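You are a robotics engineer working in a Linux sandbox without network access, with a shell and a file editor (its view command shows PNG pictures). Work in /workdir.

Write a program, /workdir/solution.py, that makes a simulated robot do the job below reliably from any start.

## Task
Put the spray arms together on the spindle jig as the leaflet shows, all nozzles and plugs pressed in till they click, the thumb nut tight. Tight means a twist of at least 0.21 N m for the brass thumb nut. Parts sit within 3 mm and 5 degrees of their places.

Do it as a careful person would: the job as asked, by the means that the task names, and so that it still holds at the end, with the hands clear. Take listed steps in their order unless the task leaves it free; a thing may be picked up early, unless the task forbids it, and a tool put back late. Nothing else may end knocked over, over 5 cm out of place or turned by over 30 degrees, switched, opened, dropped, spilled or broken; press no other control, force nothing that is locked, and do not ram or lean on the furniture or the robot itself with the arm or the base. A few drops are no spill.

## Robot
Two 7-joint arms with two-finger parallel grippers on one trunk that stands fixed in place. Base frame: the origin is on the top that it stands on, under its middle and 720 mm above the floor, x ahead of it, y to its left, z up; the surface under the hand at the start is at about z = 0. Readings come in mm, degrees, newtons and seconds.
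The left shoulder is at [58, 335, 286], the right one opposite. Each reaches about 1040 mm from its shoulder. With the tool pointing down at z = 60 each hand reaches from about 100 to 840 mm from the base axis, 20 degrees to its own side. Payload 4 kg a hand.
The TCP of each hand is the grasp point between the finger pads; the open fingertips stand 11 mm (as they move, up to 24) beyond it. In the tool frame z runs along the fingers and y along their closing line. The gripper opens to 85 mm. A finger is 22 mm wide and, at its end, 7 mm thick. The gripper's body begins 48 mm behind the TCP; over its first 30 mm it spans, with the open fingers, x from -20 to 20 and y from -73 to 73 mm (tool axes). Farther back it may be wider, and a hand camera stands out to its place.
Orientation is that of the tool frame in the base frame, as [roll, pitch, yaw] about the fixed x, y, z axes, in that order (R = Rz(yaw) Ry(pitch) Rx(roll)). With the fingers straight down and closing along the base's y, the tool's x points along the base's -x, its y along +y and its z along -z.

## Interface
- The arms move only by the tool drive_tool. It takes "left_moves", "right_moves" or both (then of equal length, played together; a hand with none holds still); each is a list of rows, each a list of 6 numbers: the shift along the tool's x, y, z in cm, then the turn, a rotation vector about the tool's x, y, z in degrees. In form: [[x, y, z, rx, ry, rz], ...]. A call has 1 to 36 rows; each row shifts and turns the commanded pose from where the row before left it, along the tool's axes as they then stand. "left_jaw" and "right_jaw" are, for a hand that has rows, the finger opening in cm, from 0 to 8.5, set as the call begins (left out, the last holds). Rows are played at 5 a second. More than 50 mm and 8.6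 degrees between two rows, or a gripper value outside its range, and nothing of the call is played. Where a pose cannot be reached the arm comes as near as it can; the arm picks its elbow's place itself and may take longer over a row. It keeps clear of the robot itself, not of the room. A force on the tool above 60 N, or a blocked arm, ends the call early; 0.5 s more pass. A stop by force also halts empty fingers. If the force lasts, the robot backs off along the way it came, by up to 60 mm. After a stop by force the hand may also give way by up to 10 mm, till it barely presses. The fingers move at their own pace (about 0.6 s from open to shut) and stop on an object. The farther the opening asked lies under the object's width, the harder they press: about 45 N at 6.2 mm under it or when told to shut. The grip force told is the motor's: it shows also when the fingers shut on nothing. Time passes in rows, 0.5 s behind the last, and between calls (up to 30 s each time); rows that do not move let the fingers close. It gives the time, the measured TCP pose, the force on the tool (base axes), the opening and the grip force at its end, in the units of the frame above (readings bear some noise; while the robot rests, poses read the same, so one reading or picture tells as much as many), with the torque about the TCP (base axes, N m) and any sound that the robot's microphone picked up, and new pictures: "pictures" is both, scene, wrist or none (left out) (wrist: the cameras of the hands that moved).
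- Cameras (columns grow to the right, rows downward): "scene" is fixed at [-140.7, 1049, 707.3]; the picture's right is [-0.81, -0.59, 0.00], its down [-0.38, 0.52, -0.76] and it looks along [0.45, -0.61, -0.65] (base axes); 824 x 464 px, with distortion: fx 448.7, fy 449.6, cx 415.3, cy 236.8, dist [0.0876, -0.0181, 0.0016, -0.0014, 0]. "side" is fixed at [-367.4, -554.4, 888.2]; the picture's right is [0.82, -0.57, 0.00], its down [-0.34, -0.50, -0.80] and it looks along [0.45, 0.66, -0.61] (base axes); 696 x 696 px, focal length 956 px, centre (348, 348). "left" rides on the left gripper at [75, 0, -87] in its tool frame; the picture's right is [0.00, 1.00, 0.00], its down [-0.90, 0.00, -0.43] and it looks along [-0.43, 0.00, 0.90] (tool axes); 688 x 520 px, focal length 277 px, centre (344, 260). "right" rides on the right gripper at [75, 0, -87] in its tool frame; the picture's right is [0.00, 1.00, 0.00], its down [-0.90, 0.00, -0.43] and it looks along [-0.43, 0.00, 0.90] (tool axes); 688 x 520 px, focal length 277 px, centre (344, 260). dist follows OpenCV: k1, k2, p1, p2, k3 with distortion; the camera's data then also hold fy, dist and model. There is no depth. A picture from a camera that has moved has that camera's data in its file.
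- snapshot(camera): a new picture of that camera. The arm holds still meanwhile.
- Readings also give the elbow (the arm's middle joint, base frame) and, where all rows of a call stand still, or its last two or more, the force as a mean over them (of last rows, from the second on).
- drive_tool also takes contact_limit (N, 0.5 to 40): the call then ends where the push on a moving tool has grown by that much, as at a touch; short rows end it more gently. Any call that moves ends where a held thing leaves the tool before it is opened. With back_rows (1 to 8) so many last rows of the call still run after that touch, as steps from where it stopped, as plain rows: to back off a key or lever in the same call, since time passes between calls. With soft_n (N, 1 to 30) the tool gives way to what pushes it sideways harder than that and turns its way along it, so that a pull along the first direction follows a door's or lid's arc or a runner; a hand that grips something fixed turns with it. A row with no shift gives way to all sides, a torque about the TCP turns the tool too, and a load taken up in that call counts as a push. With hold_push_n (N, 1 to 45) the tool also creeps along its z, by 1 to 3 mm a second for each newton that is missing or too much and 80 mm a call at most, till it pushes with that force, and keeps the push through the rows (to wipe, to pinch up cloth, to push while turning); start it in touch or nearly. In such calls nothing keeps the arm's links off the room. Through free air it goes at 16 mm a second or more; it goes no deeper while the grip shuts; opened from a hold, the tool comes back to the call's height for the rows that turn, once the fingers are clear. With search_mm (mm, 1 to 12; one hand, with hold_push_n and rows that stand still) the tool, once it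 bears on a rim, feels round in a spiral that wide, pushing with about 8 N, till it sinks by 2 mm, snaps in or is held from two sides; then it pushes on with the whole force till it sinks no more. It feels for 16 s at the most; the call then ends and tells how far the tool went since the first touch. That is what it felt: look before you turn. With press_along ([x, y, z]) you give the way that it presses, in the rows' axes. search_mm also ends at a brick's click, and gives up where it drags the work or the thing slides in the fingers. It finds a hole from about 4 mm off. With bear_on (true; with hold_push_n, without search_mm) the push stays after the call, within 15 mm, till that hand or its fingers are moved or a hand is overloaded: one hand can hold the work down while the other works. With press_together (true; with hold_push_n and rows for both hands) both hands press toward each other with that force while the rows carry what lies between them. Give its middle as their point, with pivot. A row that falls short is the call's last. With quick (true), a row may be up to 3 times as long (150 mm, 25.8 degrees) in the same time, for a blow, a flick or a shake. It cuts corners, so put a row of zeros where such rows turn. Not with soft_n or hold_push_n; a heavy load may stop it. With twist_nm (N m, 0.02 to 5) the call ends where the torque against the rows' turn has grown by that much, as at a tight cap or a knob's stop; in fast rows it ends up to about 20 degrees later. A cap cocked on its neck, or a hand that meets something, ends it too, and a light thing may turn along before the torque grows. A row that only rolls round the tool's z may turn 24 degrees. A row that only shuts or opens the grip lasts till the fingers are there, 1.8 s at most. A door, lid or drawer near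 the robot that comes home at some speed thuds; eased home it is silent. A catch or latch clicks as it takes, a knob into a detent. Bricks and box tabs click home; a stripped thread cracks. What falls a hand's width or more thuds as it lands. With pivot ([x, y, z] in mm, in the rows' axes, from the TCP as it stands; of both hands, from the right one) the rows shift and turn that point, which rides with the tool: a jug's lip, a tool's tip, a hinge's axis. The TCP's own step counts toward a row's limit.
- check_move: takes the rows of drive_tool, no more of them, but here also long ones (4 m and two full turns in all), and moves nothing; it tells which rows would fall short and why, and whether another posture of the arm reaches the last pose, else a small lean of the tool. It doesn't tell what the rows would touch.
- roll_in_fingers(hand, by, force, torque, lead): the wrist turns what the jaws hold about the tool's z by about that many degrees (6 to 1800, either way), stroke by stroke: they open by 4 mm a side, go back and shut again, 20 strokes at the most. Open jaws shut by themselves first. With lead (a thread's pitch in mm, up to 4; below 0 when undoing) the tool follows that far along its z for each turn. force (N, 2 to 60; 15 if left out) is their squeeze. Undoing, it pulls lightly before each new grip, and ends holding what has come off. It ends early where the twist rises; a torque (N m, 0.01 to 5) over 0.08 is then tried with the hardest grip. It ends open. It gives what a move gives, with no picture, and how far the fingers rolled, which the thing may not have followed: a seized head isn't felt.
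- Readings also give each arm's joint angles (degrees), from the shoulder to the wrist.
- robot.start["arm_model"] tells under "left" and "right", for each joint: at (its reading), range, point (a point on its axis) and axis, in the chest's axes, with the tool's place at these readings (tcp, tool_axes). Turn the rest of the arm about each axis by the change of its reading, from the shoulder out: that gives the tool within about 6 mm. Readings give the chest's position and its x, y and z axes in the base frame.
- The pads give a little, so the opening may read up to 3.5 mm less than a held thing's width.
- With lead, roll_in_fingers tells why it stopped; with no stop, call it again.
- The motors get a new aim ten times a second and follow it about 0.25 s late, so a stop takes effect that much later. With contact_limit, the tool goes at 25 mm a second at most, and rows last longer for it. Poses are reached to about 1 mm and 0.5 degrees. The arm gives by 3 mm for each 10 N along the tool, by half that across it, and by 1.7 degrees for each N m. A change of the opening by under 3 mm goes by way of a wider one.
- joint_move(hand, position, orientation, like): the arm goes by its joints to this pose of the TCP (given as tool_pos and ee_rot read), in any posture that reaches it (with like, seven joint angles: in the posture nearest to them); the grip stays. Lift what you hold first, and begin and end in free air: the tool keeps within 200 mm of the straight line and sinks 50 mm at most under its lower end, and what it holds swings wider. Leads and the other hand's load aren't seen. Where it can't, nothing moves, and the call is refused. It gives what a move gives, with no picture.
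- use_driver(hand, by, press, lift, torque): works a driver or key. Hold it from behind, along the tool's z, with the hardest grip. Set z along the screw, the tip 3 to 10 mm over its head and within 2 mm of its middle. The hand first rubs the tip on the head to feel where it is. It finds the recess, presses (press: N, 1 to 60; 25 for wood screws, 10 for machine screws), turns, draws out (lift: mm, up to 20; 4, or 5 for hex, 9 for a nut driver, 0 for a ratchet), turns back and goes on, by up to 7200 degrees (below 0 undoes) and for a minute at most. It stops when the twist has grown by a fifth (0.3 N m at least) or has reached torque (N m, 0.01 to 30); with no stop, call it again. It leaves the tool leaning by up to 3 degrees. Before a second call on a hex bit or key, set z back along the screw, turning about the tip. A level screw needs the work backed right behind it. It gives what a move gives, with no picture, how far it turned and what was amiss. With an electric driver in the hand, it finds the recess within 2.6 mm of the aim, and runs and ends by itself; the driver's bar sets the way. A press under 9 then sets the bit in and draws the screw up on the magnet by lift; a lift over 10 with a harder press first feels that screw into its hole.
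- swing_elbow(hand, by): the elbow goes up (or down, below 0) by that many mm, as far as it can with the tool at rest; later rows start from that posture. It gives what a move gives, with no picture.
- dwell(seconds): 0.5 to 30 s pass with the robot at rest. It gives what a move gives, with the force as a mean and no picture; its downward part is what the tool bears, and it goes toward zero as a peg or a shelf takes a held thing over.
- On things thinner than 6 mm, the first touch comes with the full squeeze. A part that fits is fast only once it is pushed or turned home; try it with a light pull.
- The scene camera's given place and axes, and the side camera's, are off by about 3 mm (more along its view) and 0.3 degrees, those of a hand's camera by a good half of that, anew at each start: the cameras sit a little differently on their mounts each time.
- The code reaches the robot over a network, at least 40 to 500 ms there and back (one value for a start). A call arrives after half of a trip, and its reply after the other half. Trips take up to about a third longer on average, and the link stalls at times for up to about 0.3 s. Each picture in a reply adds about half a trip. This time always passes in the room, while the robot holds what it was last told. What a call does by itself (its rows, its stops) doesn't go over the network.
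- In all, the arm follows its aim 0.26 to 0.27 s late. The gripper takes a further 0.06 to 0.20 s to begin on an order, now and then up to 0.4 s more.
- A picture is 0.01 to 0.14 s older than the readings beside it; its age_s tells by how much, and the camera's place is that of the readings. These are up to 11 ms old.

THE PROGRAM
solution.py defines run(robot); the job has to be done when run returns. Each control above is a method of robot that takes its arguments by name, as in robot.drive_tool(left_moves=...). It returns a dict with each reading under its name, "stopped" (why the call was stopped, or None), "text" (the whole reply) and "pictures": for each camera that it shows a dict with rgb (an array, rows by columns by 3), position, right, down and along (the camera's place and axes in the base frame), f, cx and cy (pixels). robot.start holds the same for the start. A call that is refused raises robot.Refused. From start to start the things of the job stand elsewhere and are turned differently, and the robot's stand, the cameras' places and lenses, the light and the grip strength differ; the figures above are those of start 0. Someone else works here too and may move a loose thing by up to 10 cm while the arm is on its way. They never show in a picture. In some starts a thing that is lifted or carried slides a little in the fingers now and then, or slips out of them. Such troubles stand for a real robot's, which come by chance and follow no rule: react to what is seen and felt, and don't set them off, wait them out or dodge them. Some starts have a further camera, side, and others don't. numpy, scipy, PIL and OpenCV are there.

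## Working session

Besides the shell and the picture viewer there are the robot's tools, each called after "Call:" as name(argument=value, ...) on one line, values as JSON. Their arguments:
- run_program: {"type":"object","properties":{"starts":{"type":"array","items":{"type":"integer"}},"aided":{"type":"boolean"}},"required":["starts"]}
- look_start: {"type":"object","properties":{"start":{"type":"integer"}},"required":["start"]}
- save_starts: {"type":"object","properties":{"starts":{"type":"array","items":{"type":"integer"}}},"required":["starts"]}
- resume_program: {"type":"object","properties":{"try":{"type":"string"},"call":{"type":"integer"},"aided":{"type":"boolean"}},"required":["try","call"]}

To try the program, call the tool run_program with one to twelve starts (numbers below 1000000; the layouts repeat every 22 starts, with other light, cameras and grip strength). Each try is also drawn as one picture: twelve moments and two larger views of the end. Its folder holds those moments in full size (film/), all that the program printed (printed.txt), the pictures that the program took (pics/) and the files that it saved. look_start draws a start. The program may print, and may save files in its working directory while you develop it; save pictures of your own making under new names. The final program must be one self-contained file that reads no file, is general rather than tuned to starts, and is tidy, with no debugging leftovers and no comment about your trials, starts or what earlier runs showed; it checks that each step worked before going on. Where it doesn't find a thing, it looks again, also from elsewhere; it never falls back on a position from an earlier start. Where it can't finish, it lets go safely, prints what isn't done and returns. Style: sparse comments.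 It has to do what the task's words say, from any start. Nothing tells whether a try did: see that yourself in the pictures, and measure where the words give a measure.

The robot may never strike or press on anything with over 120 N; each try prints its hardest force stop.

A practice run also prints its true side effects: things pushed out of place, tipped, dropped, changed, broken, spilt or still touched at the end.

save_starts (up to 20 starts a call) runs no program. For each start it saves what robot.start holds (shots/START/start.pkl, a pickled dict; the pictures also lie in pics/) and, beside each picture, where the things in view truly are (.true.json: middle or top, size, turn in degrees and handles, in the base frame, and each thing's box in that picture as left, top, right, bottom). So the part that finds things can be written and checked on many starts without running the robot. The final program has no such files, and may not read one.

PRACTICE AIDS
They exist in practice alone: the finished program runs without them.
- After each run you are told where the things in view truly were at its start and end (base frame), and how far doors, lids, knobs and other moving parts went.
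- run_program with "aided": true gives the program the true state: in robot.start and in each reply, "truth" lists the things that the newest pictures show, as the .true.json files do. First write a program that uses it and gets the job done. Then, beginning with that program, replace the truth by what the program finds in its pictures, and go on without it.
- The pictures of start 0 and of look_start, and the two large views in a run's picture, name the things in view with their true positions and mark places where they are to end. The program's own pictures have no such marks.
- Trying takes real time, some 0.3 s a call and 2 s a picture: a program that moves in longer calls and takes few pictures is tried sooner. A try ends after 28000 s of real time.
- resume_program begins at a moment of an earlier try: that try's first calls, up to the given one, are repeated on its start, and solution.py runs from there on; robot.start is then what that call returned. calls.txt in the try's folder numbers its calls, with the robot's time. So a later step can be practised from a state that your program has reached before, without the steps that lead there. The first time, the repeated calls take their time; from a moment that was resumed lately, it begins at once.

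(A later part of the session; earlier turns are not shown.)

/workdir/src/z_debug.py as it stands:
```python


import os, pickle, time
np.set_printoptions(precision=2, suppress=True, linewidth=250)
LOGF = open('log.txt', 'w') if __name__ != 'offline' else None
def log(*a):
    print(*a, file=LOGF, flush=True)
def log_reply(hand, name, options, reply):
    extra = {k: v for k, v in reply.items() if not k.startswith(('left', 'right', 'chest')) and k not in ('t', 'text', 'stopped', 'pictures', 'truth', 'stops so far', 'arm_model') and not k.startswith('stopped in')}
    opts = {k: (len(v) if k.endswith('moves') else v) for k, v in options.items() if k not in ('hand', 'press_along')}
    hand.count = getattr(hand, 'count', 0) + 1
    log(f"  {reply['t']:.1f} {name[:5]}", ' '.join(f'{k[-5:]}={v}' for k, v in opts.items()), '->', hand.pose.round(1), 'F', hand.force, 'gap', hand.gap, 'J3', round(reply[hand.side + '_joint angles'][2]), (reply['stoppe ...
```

```bash
cd /workdir && cat build.sh && wc -l src/*.py
```

```text
#!/bin/bash
# ./build.sh [final] [extra.py] : concatenates src into solution.py ("final" strips lines marked #DBG)
cd /workdir
if [ "$1" = final ]; then cat src/[a-g]_*.py | grep -v '#DBG' > solution.py
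else cat src/[a-g]_*.py src/z_debug.py $1 > solution.py; fi
python -m py_compile solution.py && wc -l solution.py
   68 src/a_base.py
  103 src/b_parts.py
  215 src/c_vision.py
  221 src/d_plan.py
  104 src/e_hand.py
  181 src/f_bench.py
  344 src/g_job.py
   12 src/z_debug.py
 1248 total
```

```bash
cd /workdir && cat src/a_base.py src/b_parts.py src/c_vision.py
```

```text
"""Assemble the spray arm set on its spindle jig, in the leaflet's order (mm, degrees, N)."""
import itertools
from dataclasses import dataclass
from operator import itemgetter

import cv2
import numpy as np
from scipy import ndimage
from scipy.spatial.transform import Rotation

UP = np.array([0.0, 0.0, 1.0])
first = itemgetter(0)


def turn(vector):
    return Rotation.from_rotvec(vector, degrees=True).as_matrix()


def turn_of(matrix):
    return Rotation.from_matrix(matrix).as_rotvec(degrees=True)


def about_z(angle):
    c, s = np.cos(np.radians(angle)), np.sin(np.radians(angle))
    return np.array([[c, -s, 0], [s, c, 0], [0, 0, 1]])


def about_y(angle):
    c, s = np.cos(np.radians(angle)), np.sin(np.radians(angle))
    return np.array([[c, 0, s], [0, 1, 0], [-s, 0, c]])


def tool_axes(yaw, tilt=0.0):
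    """Fingers down; the camera looks toward yaw, and a tilt above 0 leans the fingers that way."""
    return about_z(yaw) @ about_y(-tilt) @ np.diag([-1.0, 1.0, -1.0])


def heading(vector):
    return np.degrees(np.arctan2(vector[1], vector[0]))


def wrap(angle, period=360):
    return (angle + period / 2) % period - period / 2


def norm(vector):
    return np.linalg.norm(vector, axis=-1)


def at_height(point, z):
    return np.array([point[0], point[1], z], float)


def circle(radius, z, centre=(0, 0), count=32):
    a = np.arange(count) * 2 * np.pi / count
    return np.c_[centre[0] + radius * np.cos(a), centre[1] + radius * np.sin(a), np.full(count, z)]


def box(xs, ys, zs):
    return np.array(list(itertools.product(xs, ys, zs)), float)


def frame(point, axes=np.eye(3)):
    return np.block([[axes, np.reshape(point, (3, 1))], [np.zeros(3), 1]])


def placed(where, points):
    return points @ where[:3, :3].T + where[:3, 3]


# ---------------------------------------------------------------- the things on the table

@dataclass(eq=False)
class Kind:
    """A shape on its base: convex solids, each hiding those before it, and closed lines that lie flat."""
    name: str
    colour: str
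    width: float
    height: float
    solids: list
    lines: list
    stem: float = 0
    length: float = 0
    edge: tuple = ()


@dataclass(eq=False)
class Thing:
    kind: Kind
    where: np.ndarray

    @property
    def middle(self):
        return placed(self.where, UP * self.kind.height / 2)

    @property
    def stance(self):
        """1 upright, 0 lying, -1 on its head."""
        return round(self.where[2, 2])


@dataclass(eq=False)
class Load(Thing):
    """A part in the tool frame, and its width between the pads."""
    width: float


def peg(name, colour, stem_width, stem, width, height, nozzle):
    r, s = width / 2, stem_width / 2
    shank = np.r_[circle(s - 0.7, 0), circle(s, 0.7), circle(s, stem)]
    if nozzle:
        head = np.r_[circle(r, stem), circle(r, height - 4), circle(r - 2.7, height)]
        lines = [circle(0.28 * r, height)]
    else:
        head = np.r_[circle(r, stem), circle(r, height - 0.8), circle(r - 0.7, height)]
        lines = []
    return Kind(name, colour, width, height, [shank, head], lines, stem)


def ring(name, colour, width, height, bore, waist=0):
    body = np.r_[circle(width / 2, waist), circle(width / 2, height)]
    return Kind(name, colour, width, height, [body], [circle(bore / 2, height)])


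def slab(name, colour, edge, height, holes):
    """A flat thing, mirrored about both axes; edge gives the corners of one quarter."""
    half = np.r_[np.array(edge) * [-1, 1], edge[::-1]]
    outline = np.c_[np.r_[half, -half], np.full(2 * len(half), height)]
    lines = [outline] + [circle(bore / 2, height, (x, y)) for x, y, bore in holes]
    return Kind(name, colour, 2 * edge[-1][1], height, [], lines, length=2 * edge[0][0], edge=edge)


def both_ways(spans):
    return [sign * span for span in spans for sign in (-1, 1)]


def jig_solids():
    solids = [circle(1, PLATE_TOP, count=96) * np.r_[PLATE, 1], circle(16.5, COLLAR_TOP),
              np.r_[circle(6, COLLAR_TOP), circle(6, 96)]]
    for angle, (span, half, top) in CRADLES.items():
        sides = (span - 6, span + 6)
        pieces = [box(sides, (-half, half), (PLATE_TOP, top - 9))]
        pieces += [np.r_[box(sides, (s * half, s * (half - 5)), (top - 9, top - 6)),
                         box(sides, (s * half, s * (half - 1.5)), (top,))] for s in (-1, 1)]
        solids += [piece @ about_z(angle).T for piece in pieces]
    return solids


PLATE = np.array([135.1, 157.5])
PLATE_TOP, COLLAR_TOP, SPINDLE_TOP, THREAD_PITCH, TRAY_TOP = 10, 20, 120, 1.5, 13
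CRADLES = {90: (124, 20.4, 41), 270: (124, 20.4, 41), 0: (103, 16.7, 87), 180: (103, 16.7, 87)}
WASH_JETS, WASH_ENDS = both_ways((50, 79, 108)), both_ways((140,))
RINSE_JETS, RINSE_ENDS = both_ways((52, 85)), both_ways((120,))

JIG = Kind("spindle jig", "any", 315, PLATE_TOP, jig_solids(), [], length=270)
BUSH = ring("bearing bush", "white", 32, 12, 13)
SLEEVE = ring("spacer sleeve", "black", 24, 28, 13)
THRUST_RING = ring("thrust ring", "orange", 28, 9, 13)
NUT = ring("thumb nut", "brass", 32, 16, 10.5, waist=3)
WASH_NOZZLE = peg("wash nozzle", "blue", 9, 9, 16, 24, True)
LARGE_PLUG = peg("large end plug", "black", 12, 9, 21, 24, False)
RINSE_NOZZLE = peg("rinse nozzle", "yellow", 7, 8, 14, 23, True)
SMALL_PLUG = peg("small end plug", "red", 10, 8, 18, 23, False)
WASH_ARM = slab("wash arm", "any", [(156, 11.5), (154, 13.5), (40, 17), (20, 22)], 18,
                [(0, 0, 12.8)] + [(x, 0, 9.4) for x in WASH_JETS] + [(x, 0, 12.4) for x in WASH_ENDS])
RINSE_ARM = slab("rinse arm", "green", [(134, 9), (132, 11), (32, 11), (16, 18)], 15,
                 [(0, 0, 12.8)] + [(x, 0, 7.4) for x in RINSE_JETS] + [(x, 0, 10.4) for x in RINSE_ENDS])
TRAYS = [slab("tray", "white", [(xs[-1] + 23, 48)], TRAY_TOP, [(x, y, 10) for x in xs for y in (-26, 26)])
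         for xs in ((-69, -23, 23, 69), (-46, 0, 46))]
SET = {TRAYS[0]: 1, TRAYS[1]: 1, WASH_ARM: 1, RINSE_ARM: 1, BUSH: 1, SLEEVE: 1, THRUST_RING: 1, NUT: 1,
       WASH_NOZZLE: 6, LARGE_PLUG: 2, RINSE_NOZZLE: 4, SMALL_PLUG: 2}


# ---------------------------------------------------------------- seeing

ON_TABLE = np.array([6, 6, 1e-3, 1e-3, 1e-3, 15])
MOUNT_PLAY = np.array([2, 2, 2, 0.3, 0.3, 0.3])
GRID = 1.5
HUES = {"red": (0, 11), "orange": (21, 9), "brass": (41, 10), "yellow": (46, 13), "green": (140, 30), "blue": (223, 25)}


def sample(image, uv, method=cv2.INTER_LINEAR):
    uv = uv.astype(np.float32)
    return cv2.remap(image, uv[..., 0], uv[..., 1], method, borderMode=cv2.BORDER_REPLICATE)


class View:
    """A picture of the hand's camera; mount is the shared correction of that camera's place."""

    def __init__(self, picture, gap, mount):
        self.image = cv2.GaussianBlur(np.sqrt(255 * np.float32(picture["rgb"])), (0, 0), 0.6)
        sparse = self.image[::8, ::8].reshape(-1, 3) + 1
        self.image /= np.median(sparse / sparse.mean(1, keepdims=True), 0)
        axes = Rotation.from_matrix(np.array([picture[key] for key in ("right", "down", "along")]).T).as_matrix()
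        self.given, self.mount = frame(picture["position"], axes), mount
        self.focal, self.centre = picture["f"], np.array([picture["cx"], picture["cy"]]) - 0.5
        rows, columns = np.indices(self.image.shape[:2])
        aside, tips = np.abs(columns - self.centre[0]), 279 + 15 * (gap / 85) ** 3
        free = (rows < tips + np.maximum(aside - 2.3 * gap / 2 - 70, 0) * 0.25) | ((aside < 2.2 * gap / 2) & (rows < 428))
        self.sight = np.pad(np.float32(3000 * free[3:, 3:-3]), ((3, 0), (3, 3)))

    @property
    def camera(self):
        return self.given @ frame(self.mount[:3], turn(self.mount[3:]))

    def local(self, points):
        camera = self.camera
        return (points - camera[:3, 3]) @ camera[:3, :3]

    def pixels(self, points):
        local = self.local(points)
        return local[..., :2] / np.maximum(local[..., 2:], 1) * self.focal + self.centre

    def shows(self, points):
        depth = self.local(points)[..., 2]
        whole = np.clip(np.rint(self.pixels(points)), 0, np.array(self.sight.shape[::-1]) - 1).astype(int)
        return (depth > 20) & (depth < self.sight[whole[..., 1], whole[..., 0]])

    def hide(self, bodies):
        """Leave out what lies behind these convex bodies, each given by its corners."""
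        drawn = np.full_like(self.sight, 3000)
        for points in sorted(bodies, key=lambda points: -self.local(points.mean(0))[2]):
            ahead = points[self.local(points)[:, 2] > 15]
            if len(ahead) > 2:
                cv2.fillConvexPoly(drawn, cv2.convexHull(np.int32(self.pixels(ahead))), self.local(ahead.mean(0))[2])
        self.sight = np.minimum(self.sight, drawn)


def contours(view, kind, where, spacing=2.5):
    """Visible points of the kind's edges, with their normals in the picture."""
    points, normals = np.zeros((0, 3)), np.zeros((0, 2))
    eye = placed(np.linalg.inv(where), view.camera[:3, 3])[2]
    for number, corners in enumerate(kind.solids[::1 if eye > kind.stem else -1] + kind.lines * int(eye > kind.height)):
        corners = placed(where, corners)
        uv = view.pixels(corners)
        solid = number < len(kind.solids)
        if solid:
            order = cv2.convexHull(np.float32(uv), returnPoints=False).ravel()
            corners, uv = corners[order], uv[order]
        sides = np.roll(uv, -1, 0) - uv
        lengths = np.maximum(norm(sides), 1e-6)
        outward = sides[:, ::-1] * [1, -1] / lengths[:, None]
        if solid:
            seen = ((view.pixels(points)[:, None] - uv) * outward).sum(2).max(1) > 0.7
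            points, normals = points[seen], normals[seen]
        ends = np.cumsum(lengths)
        count = int(np.clip(ends[-1] / spacing, 8, 250))
        marks = (np.arange(count) + 0.5) * ends[-1] / count
        k = np.searchsorted(ends, marks)
        share = (1 - (ends[k] - marks) / lengths[k])[:, None]
        points = np.r_[points, corners[k] * (1 - share) + np.roll(corners, -1, 0)[k] * share]
        normals = np.r_[normals, outward[k]]
    seen = view.shows(points)
    return points[seen], normals[seen]


def nearest_edges(view, points, normals, reach):
    """Offset (pixels, along the normal) of the picture's sharp edge near each point, and its weight."""
    steps = np.arange(-reach - 3, reach + 3.01, 0.25)
    profile = sample(view.image, view.pixels(points)[:, None] + steps[:, None] * normals[:, None], cv2.INTER_CUBIC)
    slope = norm(profile[:, 4:] - profile[:, :-4]) / 1.73
    slope, steps = (slope - ndimage.grey_opening(slope, (1, 19)))[:, 8:-8], steps[10:-10]
    peak = (slope[:, 1:-1] >= slope[:, 2:]) & (slope[:, 1:-1] > slope[:, :-2])
    rating = peak * np.sqrt(slope[:, 1:-1]) * np.exp(-0.5 * (steps[1:-1] / reach) ** 2)
    rows, k = np.arange(len(points)), rating.argmax(1) + 1
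    before, top, after = slope[rows, k - 1], slope[rows, k], slope[rows, k + 1]
    offset = steps[k] + 0.125 * np.clip((before - after) / np.minimum(before - 2 * top + after, -1e-3), -1, 1)
    return offset, np.clip(top / 4 - 0.4, 0, 1) * peak[rows, k - 1]


def fit(views, kind, where, play=ON_TABLE, axes=np.eye(3), reaches=(4, 3, 2, 1.5), calibrate=False):
    """Lay the kind's edges on those of the pictures. It may shift and turn by about play, in these axes."""
    prior = 1 / np.r_[play, MOUNT_PLAY if calibrate else np.full(6, 1e-4)] ** 2
    total = np.zeros(12)
    for reach in reaches:
        middle = placed(where, UP * kind.height / 2)
        slopes, offsets, weights = [np.zeros((0, 12))], [[]], [[]]
        for view in views:
            points, normals = contours(view, kind, where)
            if len(points):
                offset, weight = nearest_edges(view, points, normals, reach)
                local = view.local(points)
                pull = np.c_[normals, -(normals * local[:, :2]).sum(1) / local[:, 2]] * view.focal / local[:, 2:]
                world = pull @ view.camera[:3, :3].T
                slopes.append(np.c_[world @ axes, np.radians(np.cross(points - middle, world)) @ axes,
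                                    -pull, -np.radians(np.cross(local, pull))])
                offsets.append(offset)
                weights.append(weight)
        slopes, offsets, weights = (np.concatenate(column) for column in (slopes, offsets, weights))
        step = np.zeros(12)
        for scale in reach * np.array([1, 0.6, 0.4, 0.3, 0.25]):
            weighted = slopes.T * weights / (1 + ((offsets - slopes @ step) / scale) ** 2)
            step = np.linalg.solve(weighted @ slopes + np.diag(prior), weighted @ offsets - prior * total)
        total += step
        where = frame(middle + axes @ step[:3], turn(axes @ step[3:6])) @ frame(-middle) @ where
        if calibrate:
            views[0].mount += step[6:]
    return where


def agreement(view, kind, where):
    """The share of the kind's edges that the picture bears out."""
    points, normals = contours(view, kind, where)
    if not len(points):
        return 0
    offset, weight = nearest_edges(view, points, normals, 1.5)
    bloom = np.clip(np.median(offset), -0.5, 0.2)
    return np.mean(weight * np.exp(-0.5 * ((offset - bloom) / 0.7) ** 2))


def outline(kind, where):
    return placed(where, kind.solids[-1] if kind.solids else kind.lines[0])


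def showing(views, kind, where):
    """The nearest views that show the thing."""
    views = [view for view in views if view.shows(outline(kind, where)).mean() > 0.65]
    return sorted(views, key=lambda view: norm(view.camera[:3, 3] - where[:3, 3]))[:4]


def has_colour(views, kind, where):
    def ring_colour(view, shares):
        uv = view.pixels(outline(kind, where))
        spots = np.concatenate([uv.mean(0) + share * (uv - uv.mean(0)) for share in shares])
        return np.median(sample(view.image, spots[None])[0], 0) ** 2 / 255 + 1

    if not views:
        return False
    on, beside = (np.median([ring_colour(view, shares) for view in views], 0) for shares in ((0.55, 0.7, 0.85), (1.3, 1.5)))
    saturation = np.ptp(on) / on.max()
    if kind.colour in HUES:
        hue, spread = HUES[kind.colour]
        return saturation > 0.25 and abs(wrap(heading((2 * on[0] - on[1] - on[2], 1.73 * (on[1] - on[2]))) - hue)) < spread
    dark = on.mean() < max(0.68 * beside.mean(), 40)
    return kind.colour == "any" or saturation < 0.25 and dark == (kind.colour == "black")


def likeness(views, kind, where):
    if not has_colour(views, kind, where):
        return 0
    return np.mean([agreement(view, kind, where) for view in views])


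def edge_field(views, z, xs, ys):
    """Seen from above at height z: the edges' directions (doubled, as a complex number), averaged over the views."""
    points = np.stack(np.meshgrid(xs, ys, [z], indexing="ij"), -1)[:, :, 0]
    field, weights = 0j, 1e-9
    for view in views:
        flat = sample(view.image, view.pixels(points))
        slope = (cv2.Sobel(flat, cv2.CV_32F, 0, 1) + 1j * cv2.Sobel(flat, cv2.CV_32F, 1, 0)) / 8
        weight = view.shows(points) * (300 / norm(points - view.camera[:3, 3])) ** 3
        field = field + weight * (slope ** 2).sum(2) / ((np.abs(slope) ** 2).sum(2) + 3 * 3 ** 2)
        weights = weights + weight
    return field / (weights + 0.05)


def top_lines(kind):
    if kind.length:
        return kind.lines or kind.solids[:1]
    return [circle(kind.width / 2, kind.height - (4 if kind.stem and kind.lines else 0))] + (kind.lines if not kind.stem else [])


def proposals(views, kind, low, high, count, yaws=(0,), least=0.15):
    """The places between the corners low and high where the kind's top face shows best."""
    lines = top_lines(kind)
    radius = int(norm(lines[0][:, :2]).max() / GRID) + 2
    xs, ys = (np.arange(a - radius * GRID, b + radius * GRID, GRID) for a, b in zip(low, high))
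    field = edge_field(views, lines[0][0, 2], xs, ys)
    field = np.float32(np.dstack([field.real, field.imag]))
    points, sides = [], []
    for line in lines:
        for a, b in zip(line, np.roll(line, -1, 0)):
            pieces = int(norm(b - a) / GRID) + 1
            points += list(a + (np.arange(pieces)[:, None] + 0.5) / pieces * (b - a))
            sides += [(b - a) / pieces] * pieces
    scores = []
    for yaw in yaws:
        along = (np.array(sides) @ about_z(yaw).T) @ [1, 1j, 0]
        cells = np.rint(np.array(points) @ about_z(yaw).T / GRID)[:, :2].astype(int) + radius
        stamp = np.zeros((2 * radius + 1,) * 2, complex)
        np.add.at(stamp, tuple(cells.T), -along ** 2 / np.abs(along) / np.abs(along).sum())
        scores.append(cv2.matchTemplate(field, np.float32(np.dstack([stamp.real, stamp.imag])), cv2.TM_CCORR))
    best, which = np.max(scores, 0), np.argmax(scores, 0)
    peaks = np.argwhere((best == ndimage.maximum_filter(best, 9)) & (best > least))
    peaks = peaks[np.argsort(-best[tuple(peaks.T)])[:count]]
    return [frame((xs[i + radius], ys[j + radius], 0), about_z(yaws[which[i, j]])) for i, j in peaks]
```

```bash
cd /workdir && cat src/d_plan.py src/e_hand.py
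```

```text
# ---------------------------------------------------------------- reach and clearance

UPPER_ARM, FOREARM, HAND_LENGTH = 420.8, 314.3, 309.5
SHOULDER = {"left": np.array([60.0, 330.0, 286.0]), "right": np.array([60.0, -330.0, 286.0])}
JOINT_LOW = np.array([-165, -2, -1, 16, -150, 12, -155])
JOINT_HIGH = np.array([165, 110, 1, 142, 150, 112, 155])


def raised(poses, height):
    return poses + [0, 0, height, 0, 0]


def all_tool_axes(poses):
    """Tool axes for poses given as rows of x, y, z, yaw, tilt."""
    angles = np.c_[poses[:, 3], -poses[:, 4]]
    return Rotation.from_euler("ZY", angles, degrees=True).as_matrix() * [-1, 1, -1]


def postures(side, poses):
    """Elbow-up joint angles (signs of the left arm), elbows and wrists."""
    axes = all_tool_axes(poses)
    wrist = poses[:, :3] - HAND_LENGTH * axes[:, :, 2]
    w = wrist - SHOULDER[side]
    cosine = (norm(w) ** 2 - UPPER_ARM ** 2 - FOREARM ** 2) / (2 * UPPER_ARM * FOREARM)
    bend = np.arccos(np.clip(cosine, -1, 1))
    swing = np.arctan2(w[:, 1], w[:, 0])
    lean = np.arctan2(norm(w[:, :2]), w[:, 2]) - np.arctan2(FOREARM * np.sin(bend), UPPER_ARM + FOREARM * np.cos(bend))
    forearm = Rotation.from_euler("ZY", np.c_[swing, lean + bend]).as_matrix()
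    m = forearm.transpose(0, 2, 1) @ axes * [-1, -1, 1]
    joints = np.degrees(np.c_[-swing, lean, 0 * lean, bend, np.arctan2(m[:, 1, 2], m[:, 0, 2]),
                              np.arccos(np.clip(m[:, 2, 2], -1, 1)), np.arctan2(m[:, 2, 1], -m[:, 2, 0])])
    upper = np.c_[np.sin(lean) * np.cos(swing), np.sin(lean) * np.sin(swing), np.cos(lean)]
    return joints, SHOULDER[side] + UPPER_ARM * upper, wrist


def joint_room(joints):
    return np.minimum(joints - JOINT_LOW, JOINT_HIGH - joints)[:, [0, 1, 3, 4, 5, 6]].min(1)


def finger_reach(gap):
    """How far the fingertips stand beyond the TCP."""
    return np.sqrt(57.1 ** 2 - (gap / 2 - 4.9) ** 2) - 32.8


def hand_balls(gap):
    """Balls (x, y, z, radius) that cover the hand, in the tool frame."""
    g, tip = gap / 2, finger_reach(gap)
    balls = [(0, 0, z, r) for z, r in ((-125, 50), (-165, 48), (-210, 50), (-260, 54))]
    balls += [(82, 0, -97, 27), (55, 0, -112, 17), (-44, 0, -92, 24), (-44, 0, -110, 24)]
    balls += [(58, y, -151, 32) for y in (-28, 0, 28)]
    balls += [(x, y, z, 12) for x in (-8, 8) for y in (-12, 0, 12) for z in (-60, -76, -92)]
    balls += [(x, 0, -50, 2) for x in (-17, 17)]
    for s in (-1, 1):
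        balls += [(x, s * y, tip - z, 0) for x in (-11, 0, 11) for y in (g, g + 8.5) for z in (0, 8, 17, 27)]
        knuckle, elbow = np.array([g + 13, tip - 42]), np.array([52 + 0.25 * g, -66 - 0.4 * g])
        for t, x in itertools.product((0, 0.3, 0.65, 1), (-7, 7)):
            y, z = knuckle + t * (elbow - knuckle)
            balls.append((x, s * y, z, 11 + 3 * t))
        balls += [(0, s * 35, -85, 22), (0, s * (g + 24), tip - 50, 12)]
    return np.array(balls, float)


def block(centre, half, axes=np.eye(3), rounding=0.0):
    return np.r_[centre, half, axes.ravel(), rounding]


def post(place, radius, low, high):
    return block(at_height(place, (low + high) / 2), (radius, radius, (high - low) / 2), rounding=radius)


def rod(a, b, radius):
    along = (b - a) / norm(b - a)
    axes = Rotation.align_vectors([along], [UP])[0].as_matrix()
    return block((a + b) / 2, (radius, radius, norm(b - a) / 2 + 0.6 * radius), axes, radius)


def block_top(b):
    return b[2] + np.abs(b[12:15]) @ b[3:6]


def distances(points, blocks):
    """Signed distance from each point to the nearest of the blocks."""
    nearest = np.full(points.shape[:-1], 500.0)
    low, high = points.reshape(-1, 3).min(0), points.reshape(-1, 3).max(0)
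    for b in blocks:
        if norm(b[:3] - np.clip(b[:3], low, high)) - norm(b[3:6]) > 100:
            continue
        q = np.abs((points - b[:3]) @ b[6:15].reshape(3, 3)) - b[3:6]
        qx, qy, qz = q[..., 0] + b[15], q[..., 1] + b[15], q[..., 2]
        flat = np.hypot(np.maximum(qx, 0), np.maximum(qy, 0)) + np.minimum(np.maximum(qx, qy), 0) - b[15]
        d = np.hypot(np.maximum(flat, 0), np.maximum(qz, 0)) + np.minimum(np.maximum(flat, qz), 0)
        nearest = np.minimum(nearest, d)
    return nearest


ROBOT_FIXTURES = [
    post(SHOULDER["left"], 52, 0, 340), post(SHOULDER["right"], 52, 0, 340), post((0, 0), 54, 0, 60),
    block((-15, 0, 90), (95, 38, 34), rounding=20),
    rod(np.array([-5.0, 0, 120]), np.array([-260.0, 0, 800]), 28),
]


def clearance(side, poses, balls, blocks):
    """Least distance of the hand, its load and the arm from the blocks, for each pose."""
    points = poses[:, None, :3] + balls[:, :3] @ all_tool_axes(poses).transpose(0, 2, 1)
    hand = (distances(points, blocks) - balls[:, 3]).min(1)
    _, elbow, wrist = postures(side, poses)
    links = np.stack([wrist + t * (elbow - wrist) for t in (0, 0.25, 0.5, 0.75, 1)]
                     + [(2 * elbow + SHOULDER[side]) / 3], 1)
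    tall = [b for b in blocks if block_top(b) > 150]
    return np.minimum(hand, distances(links, tall).min(1) - 65)


def to_polar(side, pose):
    """Bearing and radius about the shoulder, height, yaw clear of the last joint's stop, tilt."""
    offset = pose[:3] - SHOULDER[side]
    bearing = heading(offset)
    twist = postures(side, pose[None])[0][0, 6]
    return np.array([bearing, norm(offset[:2]), pose[2], wrap(pose[3] - bearing + 180 + twist) - twist, pose[4]])


def from_polar(side, rows):
    bearing = np.radians(rows[:, 0])
    x, y = SHOULDER[side][:2, None] + rows[:, 1] * [np.cos(bearing), np.sin(bearing)]
    return np.c_[x, y, rows[:, 2], rows[:, 0] + rows[:, 3] + 180, rows[:, 4]]


def polar_path(side, corners):
    """Poses along the corners, spaced to fit the rows of one drive."""
    legs = [np.linspace(a, b, 25)[1:] for a, b in zip(corners, corners[1:])]
    fine = from_polar(side, np.vstack([corners[0]] + legs))
    steps = np.diff(fine, axis=0)
    run = np.r_[0, np.cumsum(np.maximum(norm(steps[:, :3]) / 44, norm(steps[:, 3:]) / 7.8) + 1e-9)]
    marks = np.linspace(0, run[-1], max(2, int(np.ceil(run[-1])) + 1))
    return np.array([np.interp(marks, run, column) for column in fine.T]).T


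def detours(side, start, goal):
    """Ways between two poses, as corners round the shoulder: plain ones first, then ones drawn by lot."""
    a, b = to_polar(side, start), to_polar(side, goal)

    def via(row, other, height, radius, share):
        corner = row + share * (other - row)
        corner[1:3] = radius or row[1], max(row[2], height)
        return corner

    options = [[a, b]]
    for choice in itertools.product((110, 150, 190, 240, 320), (None, 420, 320), (0, 0.2)):
        early, late = via(a, b, *choice), via(b, a, *choice)
        options += [[a, early, late, b], [a, early, b], [a, late, b]]
    yield from sorted((polar_path(side, corners) for corners in options), key=len)
    chance = np.random.default_rng(0)
    for _ in range(500):
        exits = [[row, row + chance.uniform((-8, -10, 0, -10, -5), (8, 60, 120, 10, 5))] for row in (a, b)]
        vias = [via(row, other, chance.uniform(120, 360), chance.uniform(170, 500), chance.uniform(0, 0.4))
                + chance.normal(size=5) * [10, 0, 0, 25, 10] for row, other in ((a, b), (b, a))]
        yield polar_path(side, exits[0] + vias + exits[1][::-1])


def find_path(side, start, goal, balls, blocks):
    """A clear way between two poses, or None. Near its ends it may be as tight as they are."""
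    ends = np.array([start, goal])
    end_clear = clearance(side, ends, balls, blocks) - 1
    end_room = min(joint_room(postures(side, ends)[0]).min() - 1.5, 0)
    best, most = None, -np.inf
    for number, path in enumerate(detours(side, start, goal)):
        joints = postures(side, path)[0]
        if joint_room(joints).min() >= end_room and np.abs(np.diff(joints, axis=0)).max() < 40:
            fine = np.vstack([path, (path[1:] + path[:-1]) / 2])
            wanted = np.minimum(14, (end_clear + 0.1 * norm(fine[:, None, :3] - ends[:, :3])).min(1))
            spare = (clearance(side, fine, balls, blocks) - wanted / 2) / np.maximum(wanted / 2, 1)
            if spare.min() > most:
                best, most = path, spare.min()
        if most > 1 - number / 200 and most > 0:
            return best
    return None


def thing_blocks(thing):
    kind, axes = thing.kind, thing.where[:3, :3]
    if kind.length:
        return [block(thing.middle, (a[0], b[1], kind.height / 2), axes) for a, b in zip(kind.edge, kind.edge[1:] or kind.edge)]
    return [block(thing.middle, (kind.width / 2, kind.width / 2, kind.height / 2), axes, kind.width / 2)]


def thing_balls(thing):
    kind = thing.kind
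    xs = np.linspace(-1, 1, 21) * (kind.length / 2 - 10) if kind.length else [0]
    centres = placed(thing.where, box(xs, (0,), (kind.height / 2,)))
    return np.c_[centres, np.full(len(centres), 16)]


def bench_blocks(jig):
    """The jig and what is built round it: table, leaflet stand, wall, rack and utensil board."""
    def fixed(xs, ys, zs, rounding=0.0):
        low, high = np.array([xs, ys, zs], float).T
        return block(placed(jig, (low + high) / 2), (high - low) / 2, jig[:3, :3], rounding)

    blocks = [fixed((-2000, 2000), (-2000, 2000), (-200, 0)), fixed((-135, 135), (-157, 157), (0, PLATE_TOP), 125),
              fixed((-6, 6), (-6, 6), (0, SPINDLE_TOP), 6), fixed((-17, 17), (-17, 17), (0, COLLAR_TOP), 17),
              fixed((360, 500), (-2000, 2000), (0, 50)), fixed((378, 900), (-2000, 2000), (0, 2000)),
              fixed((-160, 500), (570, 1200), (0, 2000)), fixed((-158, 192), (-900, -422), (0, 22)),
              fixed((-140, 175), (-900, -450), (0, 60)), fixed((250, 360), (-212, 212), (0, 150)),
              block(placed(jig, np.array([272.0, 0, 112])), (40, 213, 157), jig[:3, :3] @ about_y(29.4))]
    for angle, (span, half, top) in CRADLES.items():
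        axes = jig[:3, :3] @ about_z(angle)
        blocks.append(block(jig[:3, 3] + axes @ [span, 0, (top + 1) / 2], (6, half, (top + 1) / 2), axes))
    return blocks


def screens(jig):
    """The tall bodies that hide parts of the table, in convex pieces."""
    heights = np.linspace(0, 1, 16)
    leaflet = [placed(jig, box((160 + 150 * t, 358), (-213, 0, 213), (268 * t,))) for t in heights]
    column = [circle(48, 345 * t, SHOULDER["left"]) for t in heights]
    pole = [circle(24, 100 + 500 * t, (-190 * t, 0)) for t in heights]
    pieces = [np.r_[a, b] for layers in (leaflet, column, pole) for a, b in zip(layers, layers[1:])]
    pieces += [placed(jig, solid) for solid in JIG.solids[2:]]
    return pieces + [np.r_[circle(52, 0), circle(52, 55)], box((-110, 76), (-31, 31), (90, 122))]


# ---------------------------------------------------------------- moving a hand

STILL = [0.0] * 6


class Trouble(Exception):
    """A step did not work out."""


class Dropped(Trouble):
    """The part has left the fingers."""


class Hand:
    def __init__(self, robot, side):
        self.robot, self.side = robot, side
        self.mount, self.sounds, self.load = np.zeros(6), "", None
        self.read(robot.start)

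    def read(self, reply):
        self.point = np.array(reply[f"{self.side}_tool_pos"], float)
        self.axes = Rotation.from_euler("xyz", reply[f"{self.side}_ee_rot"], degrees=True).as_matrix()
        self.force = np.array(reply[f"{self.side}_ft_force"], float)
        self.elbow = np.array(reply[f"{self.side}_elbow"], float)
        self.gap, self.stopped = reply[f"{self.side}_finger_gap"], reply.get("stopped")
        self.sounds += str(reply.get("heard", ""))
        yaw = heading(self.axes[:, 1]) - 90
        fingers = about_z(-yaw) @ self.axes[:, 2]
        self.pose = np.r_[self.point, yaw, np.degrees(np.arctan2(fingers[0], -fingers[2]))]

    @property
    def where(self):
        return frame(self.point, self.axes)

    def call(self, control, **options):
        reply = getattr(self.robot, control)(**options)
        self.read(reply)
        log_reply(self, control, options, reply)  #DBG
        if self.load and self.gap < self.load.width - 4:
            raise Dropped(f"the {self.load.kind.name} slipped out of the fingers")
        return reply

    def drive(self, rows, gap=None, **options):
        if gap is not None:
            options[f"{self.side}_jaw"] = float(gap) / 10
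        return self.call("drive_tool", **{f"{self.side}_moves": rows}, **options)

    def follow(self, poses, **options):
        points, axes = np.r_[[self.point], poses[:, :3]], np.r_[[self.axes], all_tool_axes(poses)]
        rows = [np.r_[axes[k].T @ (points[k + 1] - points[k]) / 10, turn_of(axes[k].T @ axes[k + 1])].tolist()
                for k in range(len(poses))]
        for start in range(0, len(rows), 36):
            self.drive(rows[start:start + 36], **options)
            if self.stopped:
                break

    def move(self, pose, step=25, **options):
        """Straight to the pose, in rows of step mm."""
        change = pose - self.pose
        change[3] = wrap(change[3])
        count = int(max(norm(change[:3]) / step, norm(change[3:]) / 7)) + 1
        self.follow(self.pose + np.outer(np.arange(1, count + 1) / count, change), **options)

    def close_in(self, pose, tolerance=1.0, **options):
        for _ in range(3):
            self.move(pose, **options)
            if self.stopped or np.abs(pose[:3] - self.point).max() < tolerance:
                break

    def set_gap(self, gap):
        self.drive([STILL] * 2, gap)

    def balls(self, gap=None):
        """The hand and what it holds."""
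        balls = hand_balls(max(self.gap, gap or 0))
        return np.r_[balls, thing_balls(self.load)] if self.load else balls

    def blocks(self):
        wrist = self.point - HAND_LENGTH * self.axes[:, 2]
        return [rod(SHOULDER[self.side], self.elbow, 55), rod(self.elbow, wrist, 55),
                rod(wrist, self.point - 40 * self.axes[:, 2], 95)]

    def travel(self, goal, blocks, gap=None):
        for _ in range(4):
            path = find_path(self.side, self.pose, goal, self.balls(gap), blocks)
            if path is None:
                raise Trouble("there is no clear way for the hand")
            self.follow(path[1:], gap=gap)
            there = norm(goal[:3] - self.point) < 10 and norm(turn_of(tool_axes(*goal[3:]).T @ self.axes)) < 3
            upright = postures(self.side, self.pose[None])[1][0]
            if norm(upright - self.elbow) > (90 if there else 30):
                self.call("swing_elbow", hand=self.side, by=float(max(upright[2] - self.elbow[2], 0) + 20))
                log('   elbow off', (self.elbow - upright).round())  #DBG
            if there:
                return
        raise Trouble("the hand does not get to its place")

    def look(self):
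        log('  look')  #DBG
        reply = self.robot.snapshot(camera=self.side)
        self.truth = reply.get('truth')  #DBG
        return View(reply["pictures"][self.side], self.gap, self.mount)
```

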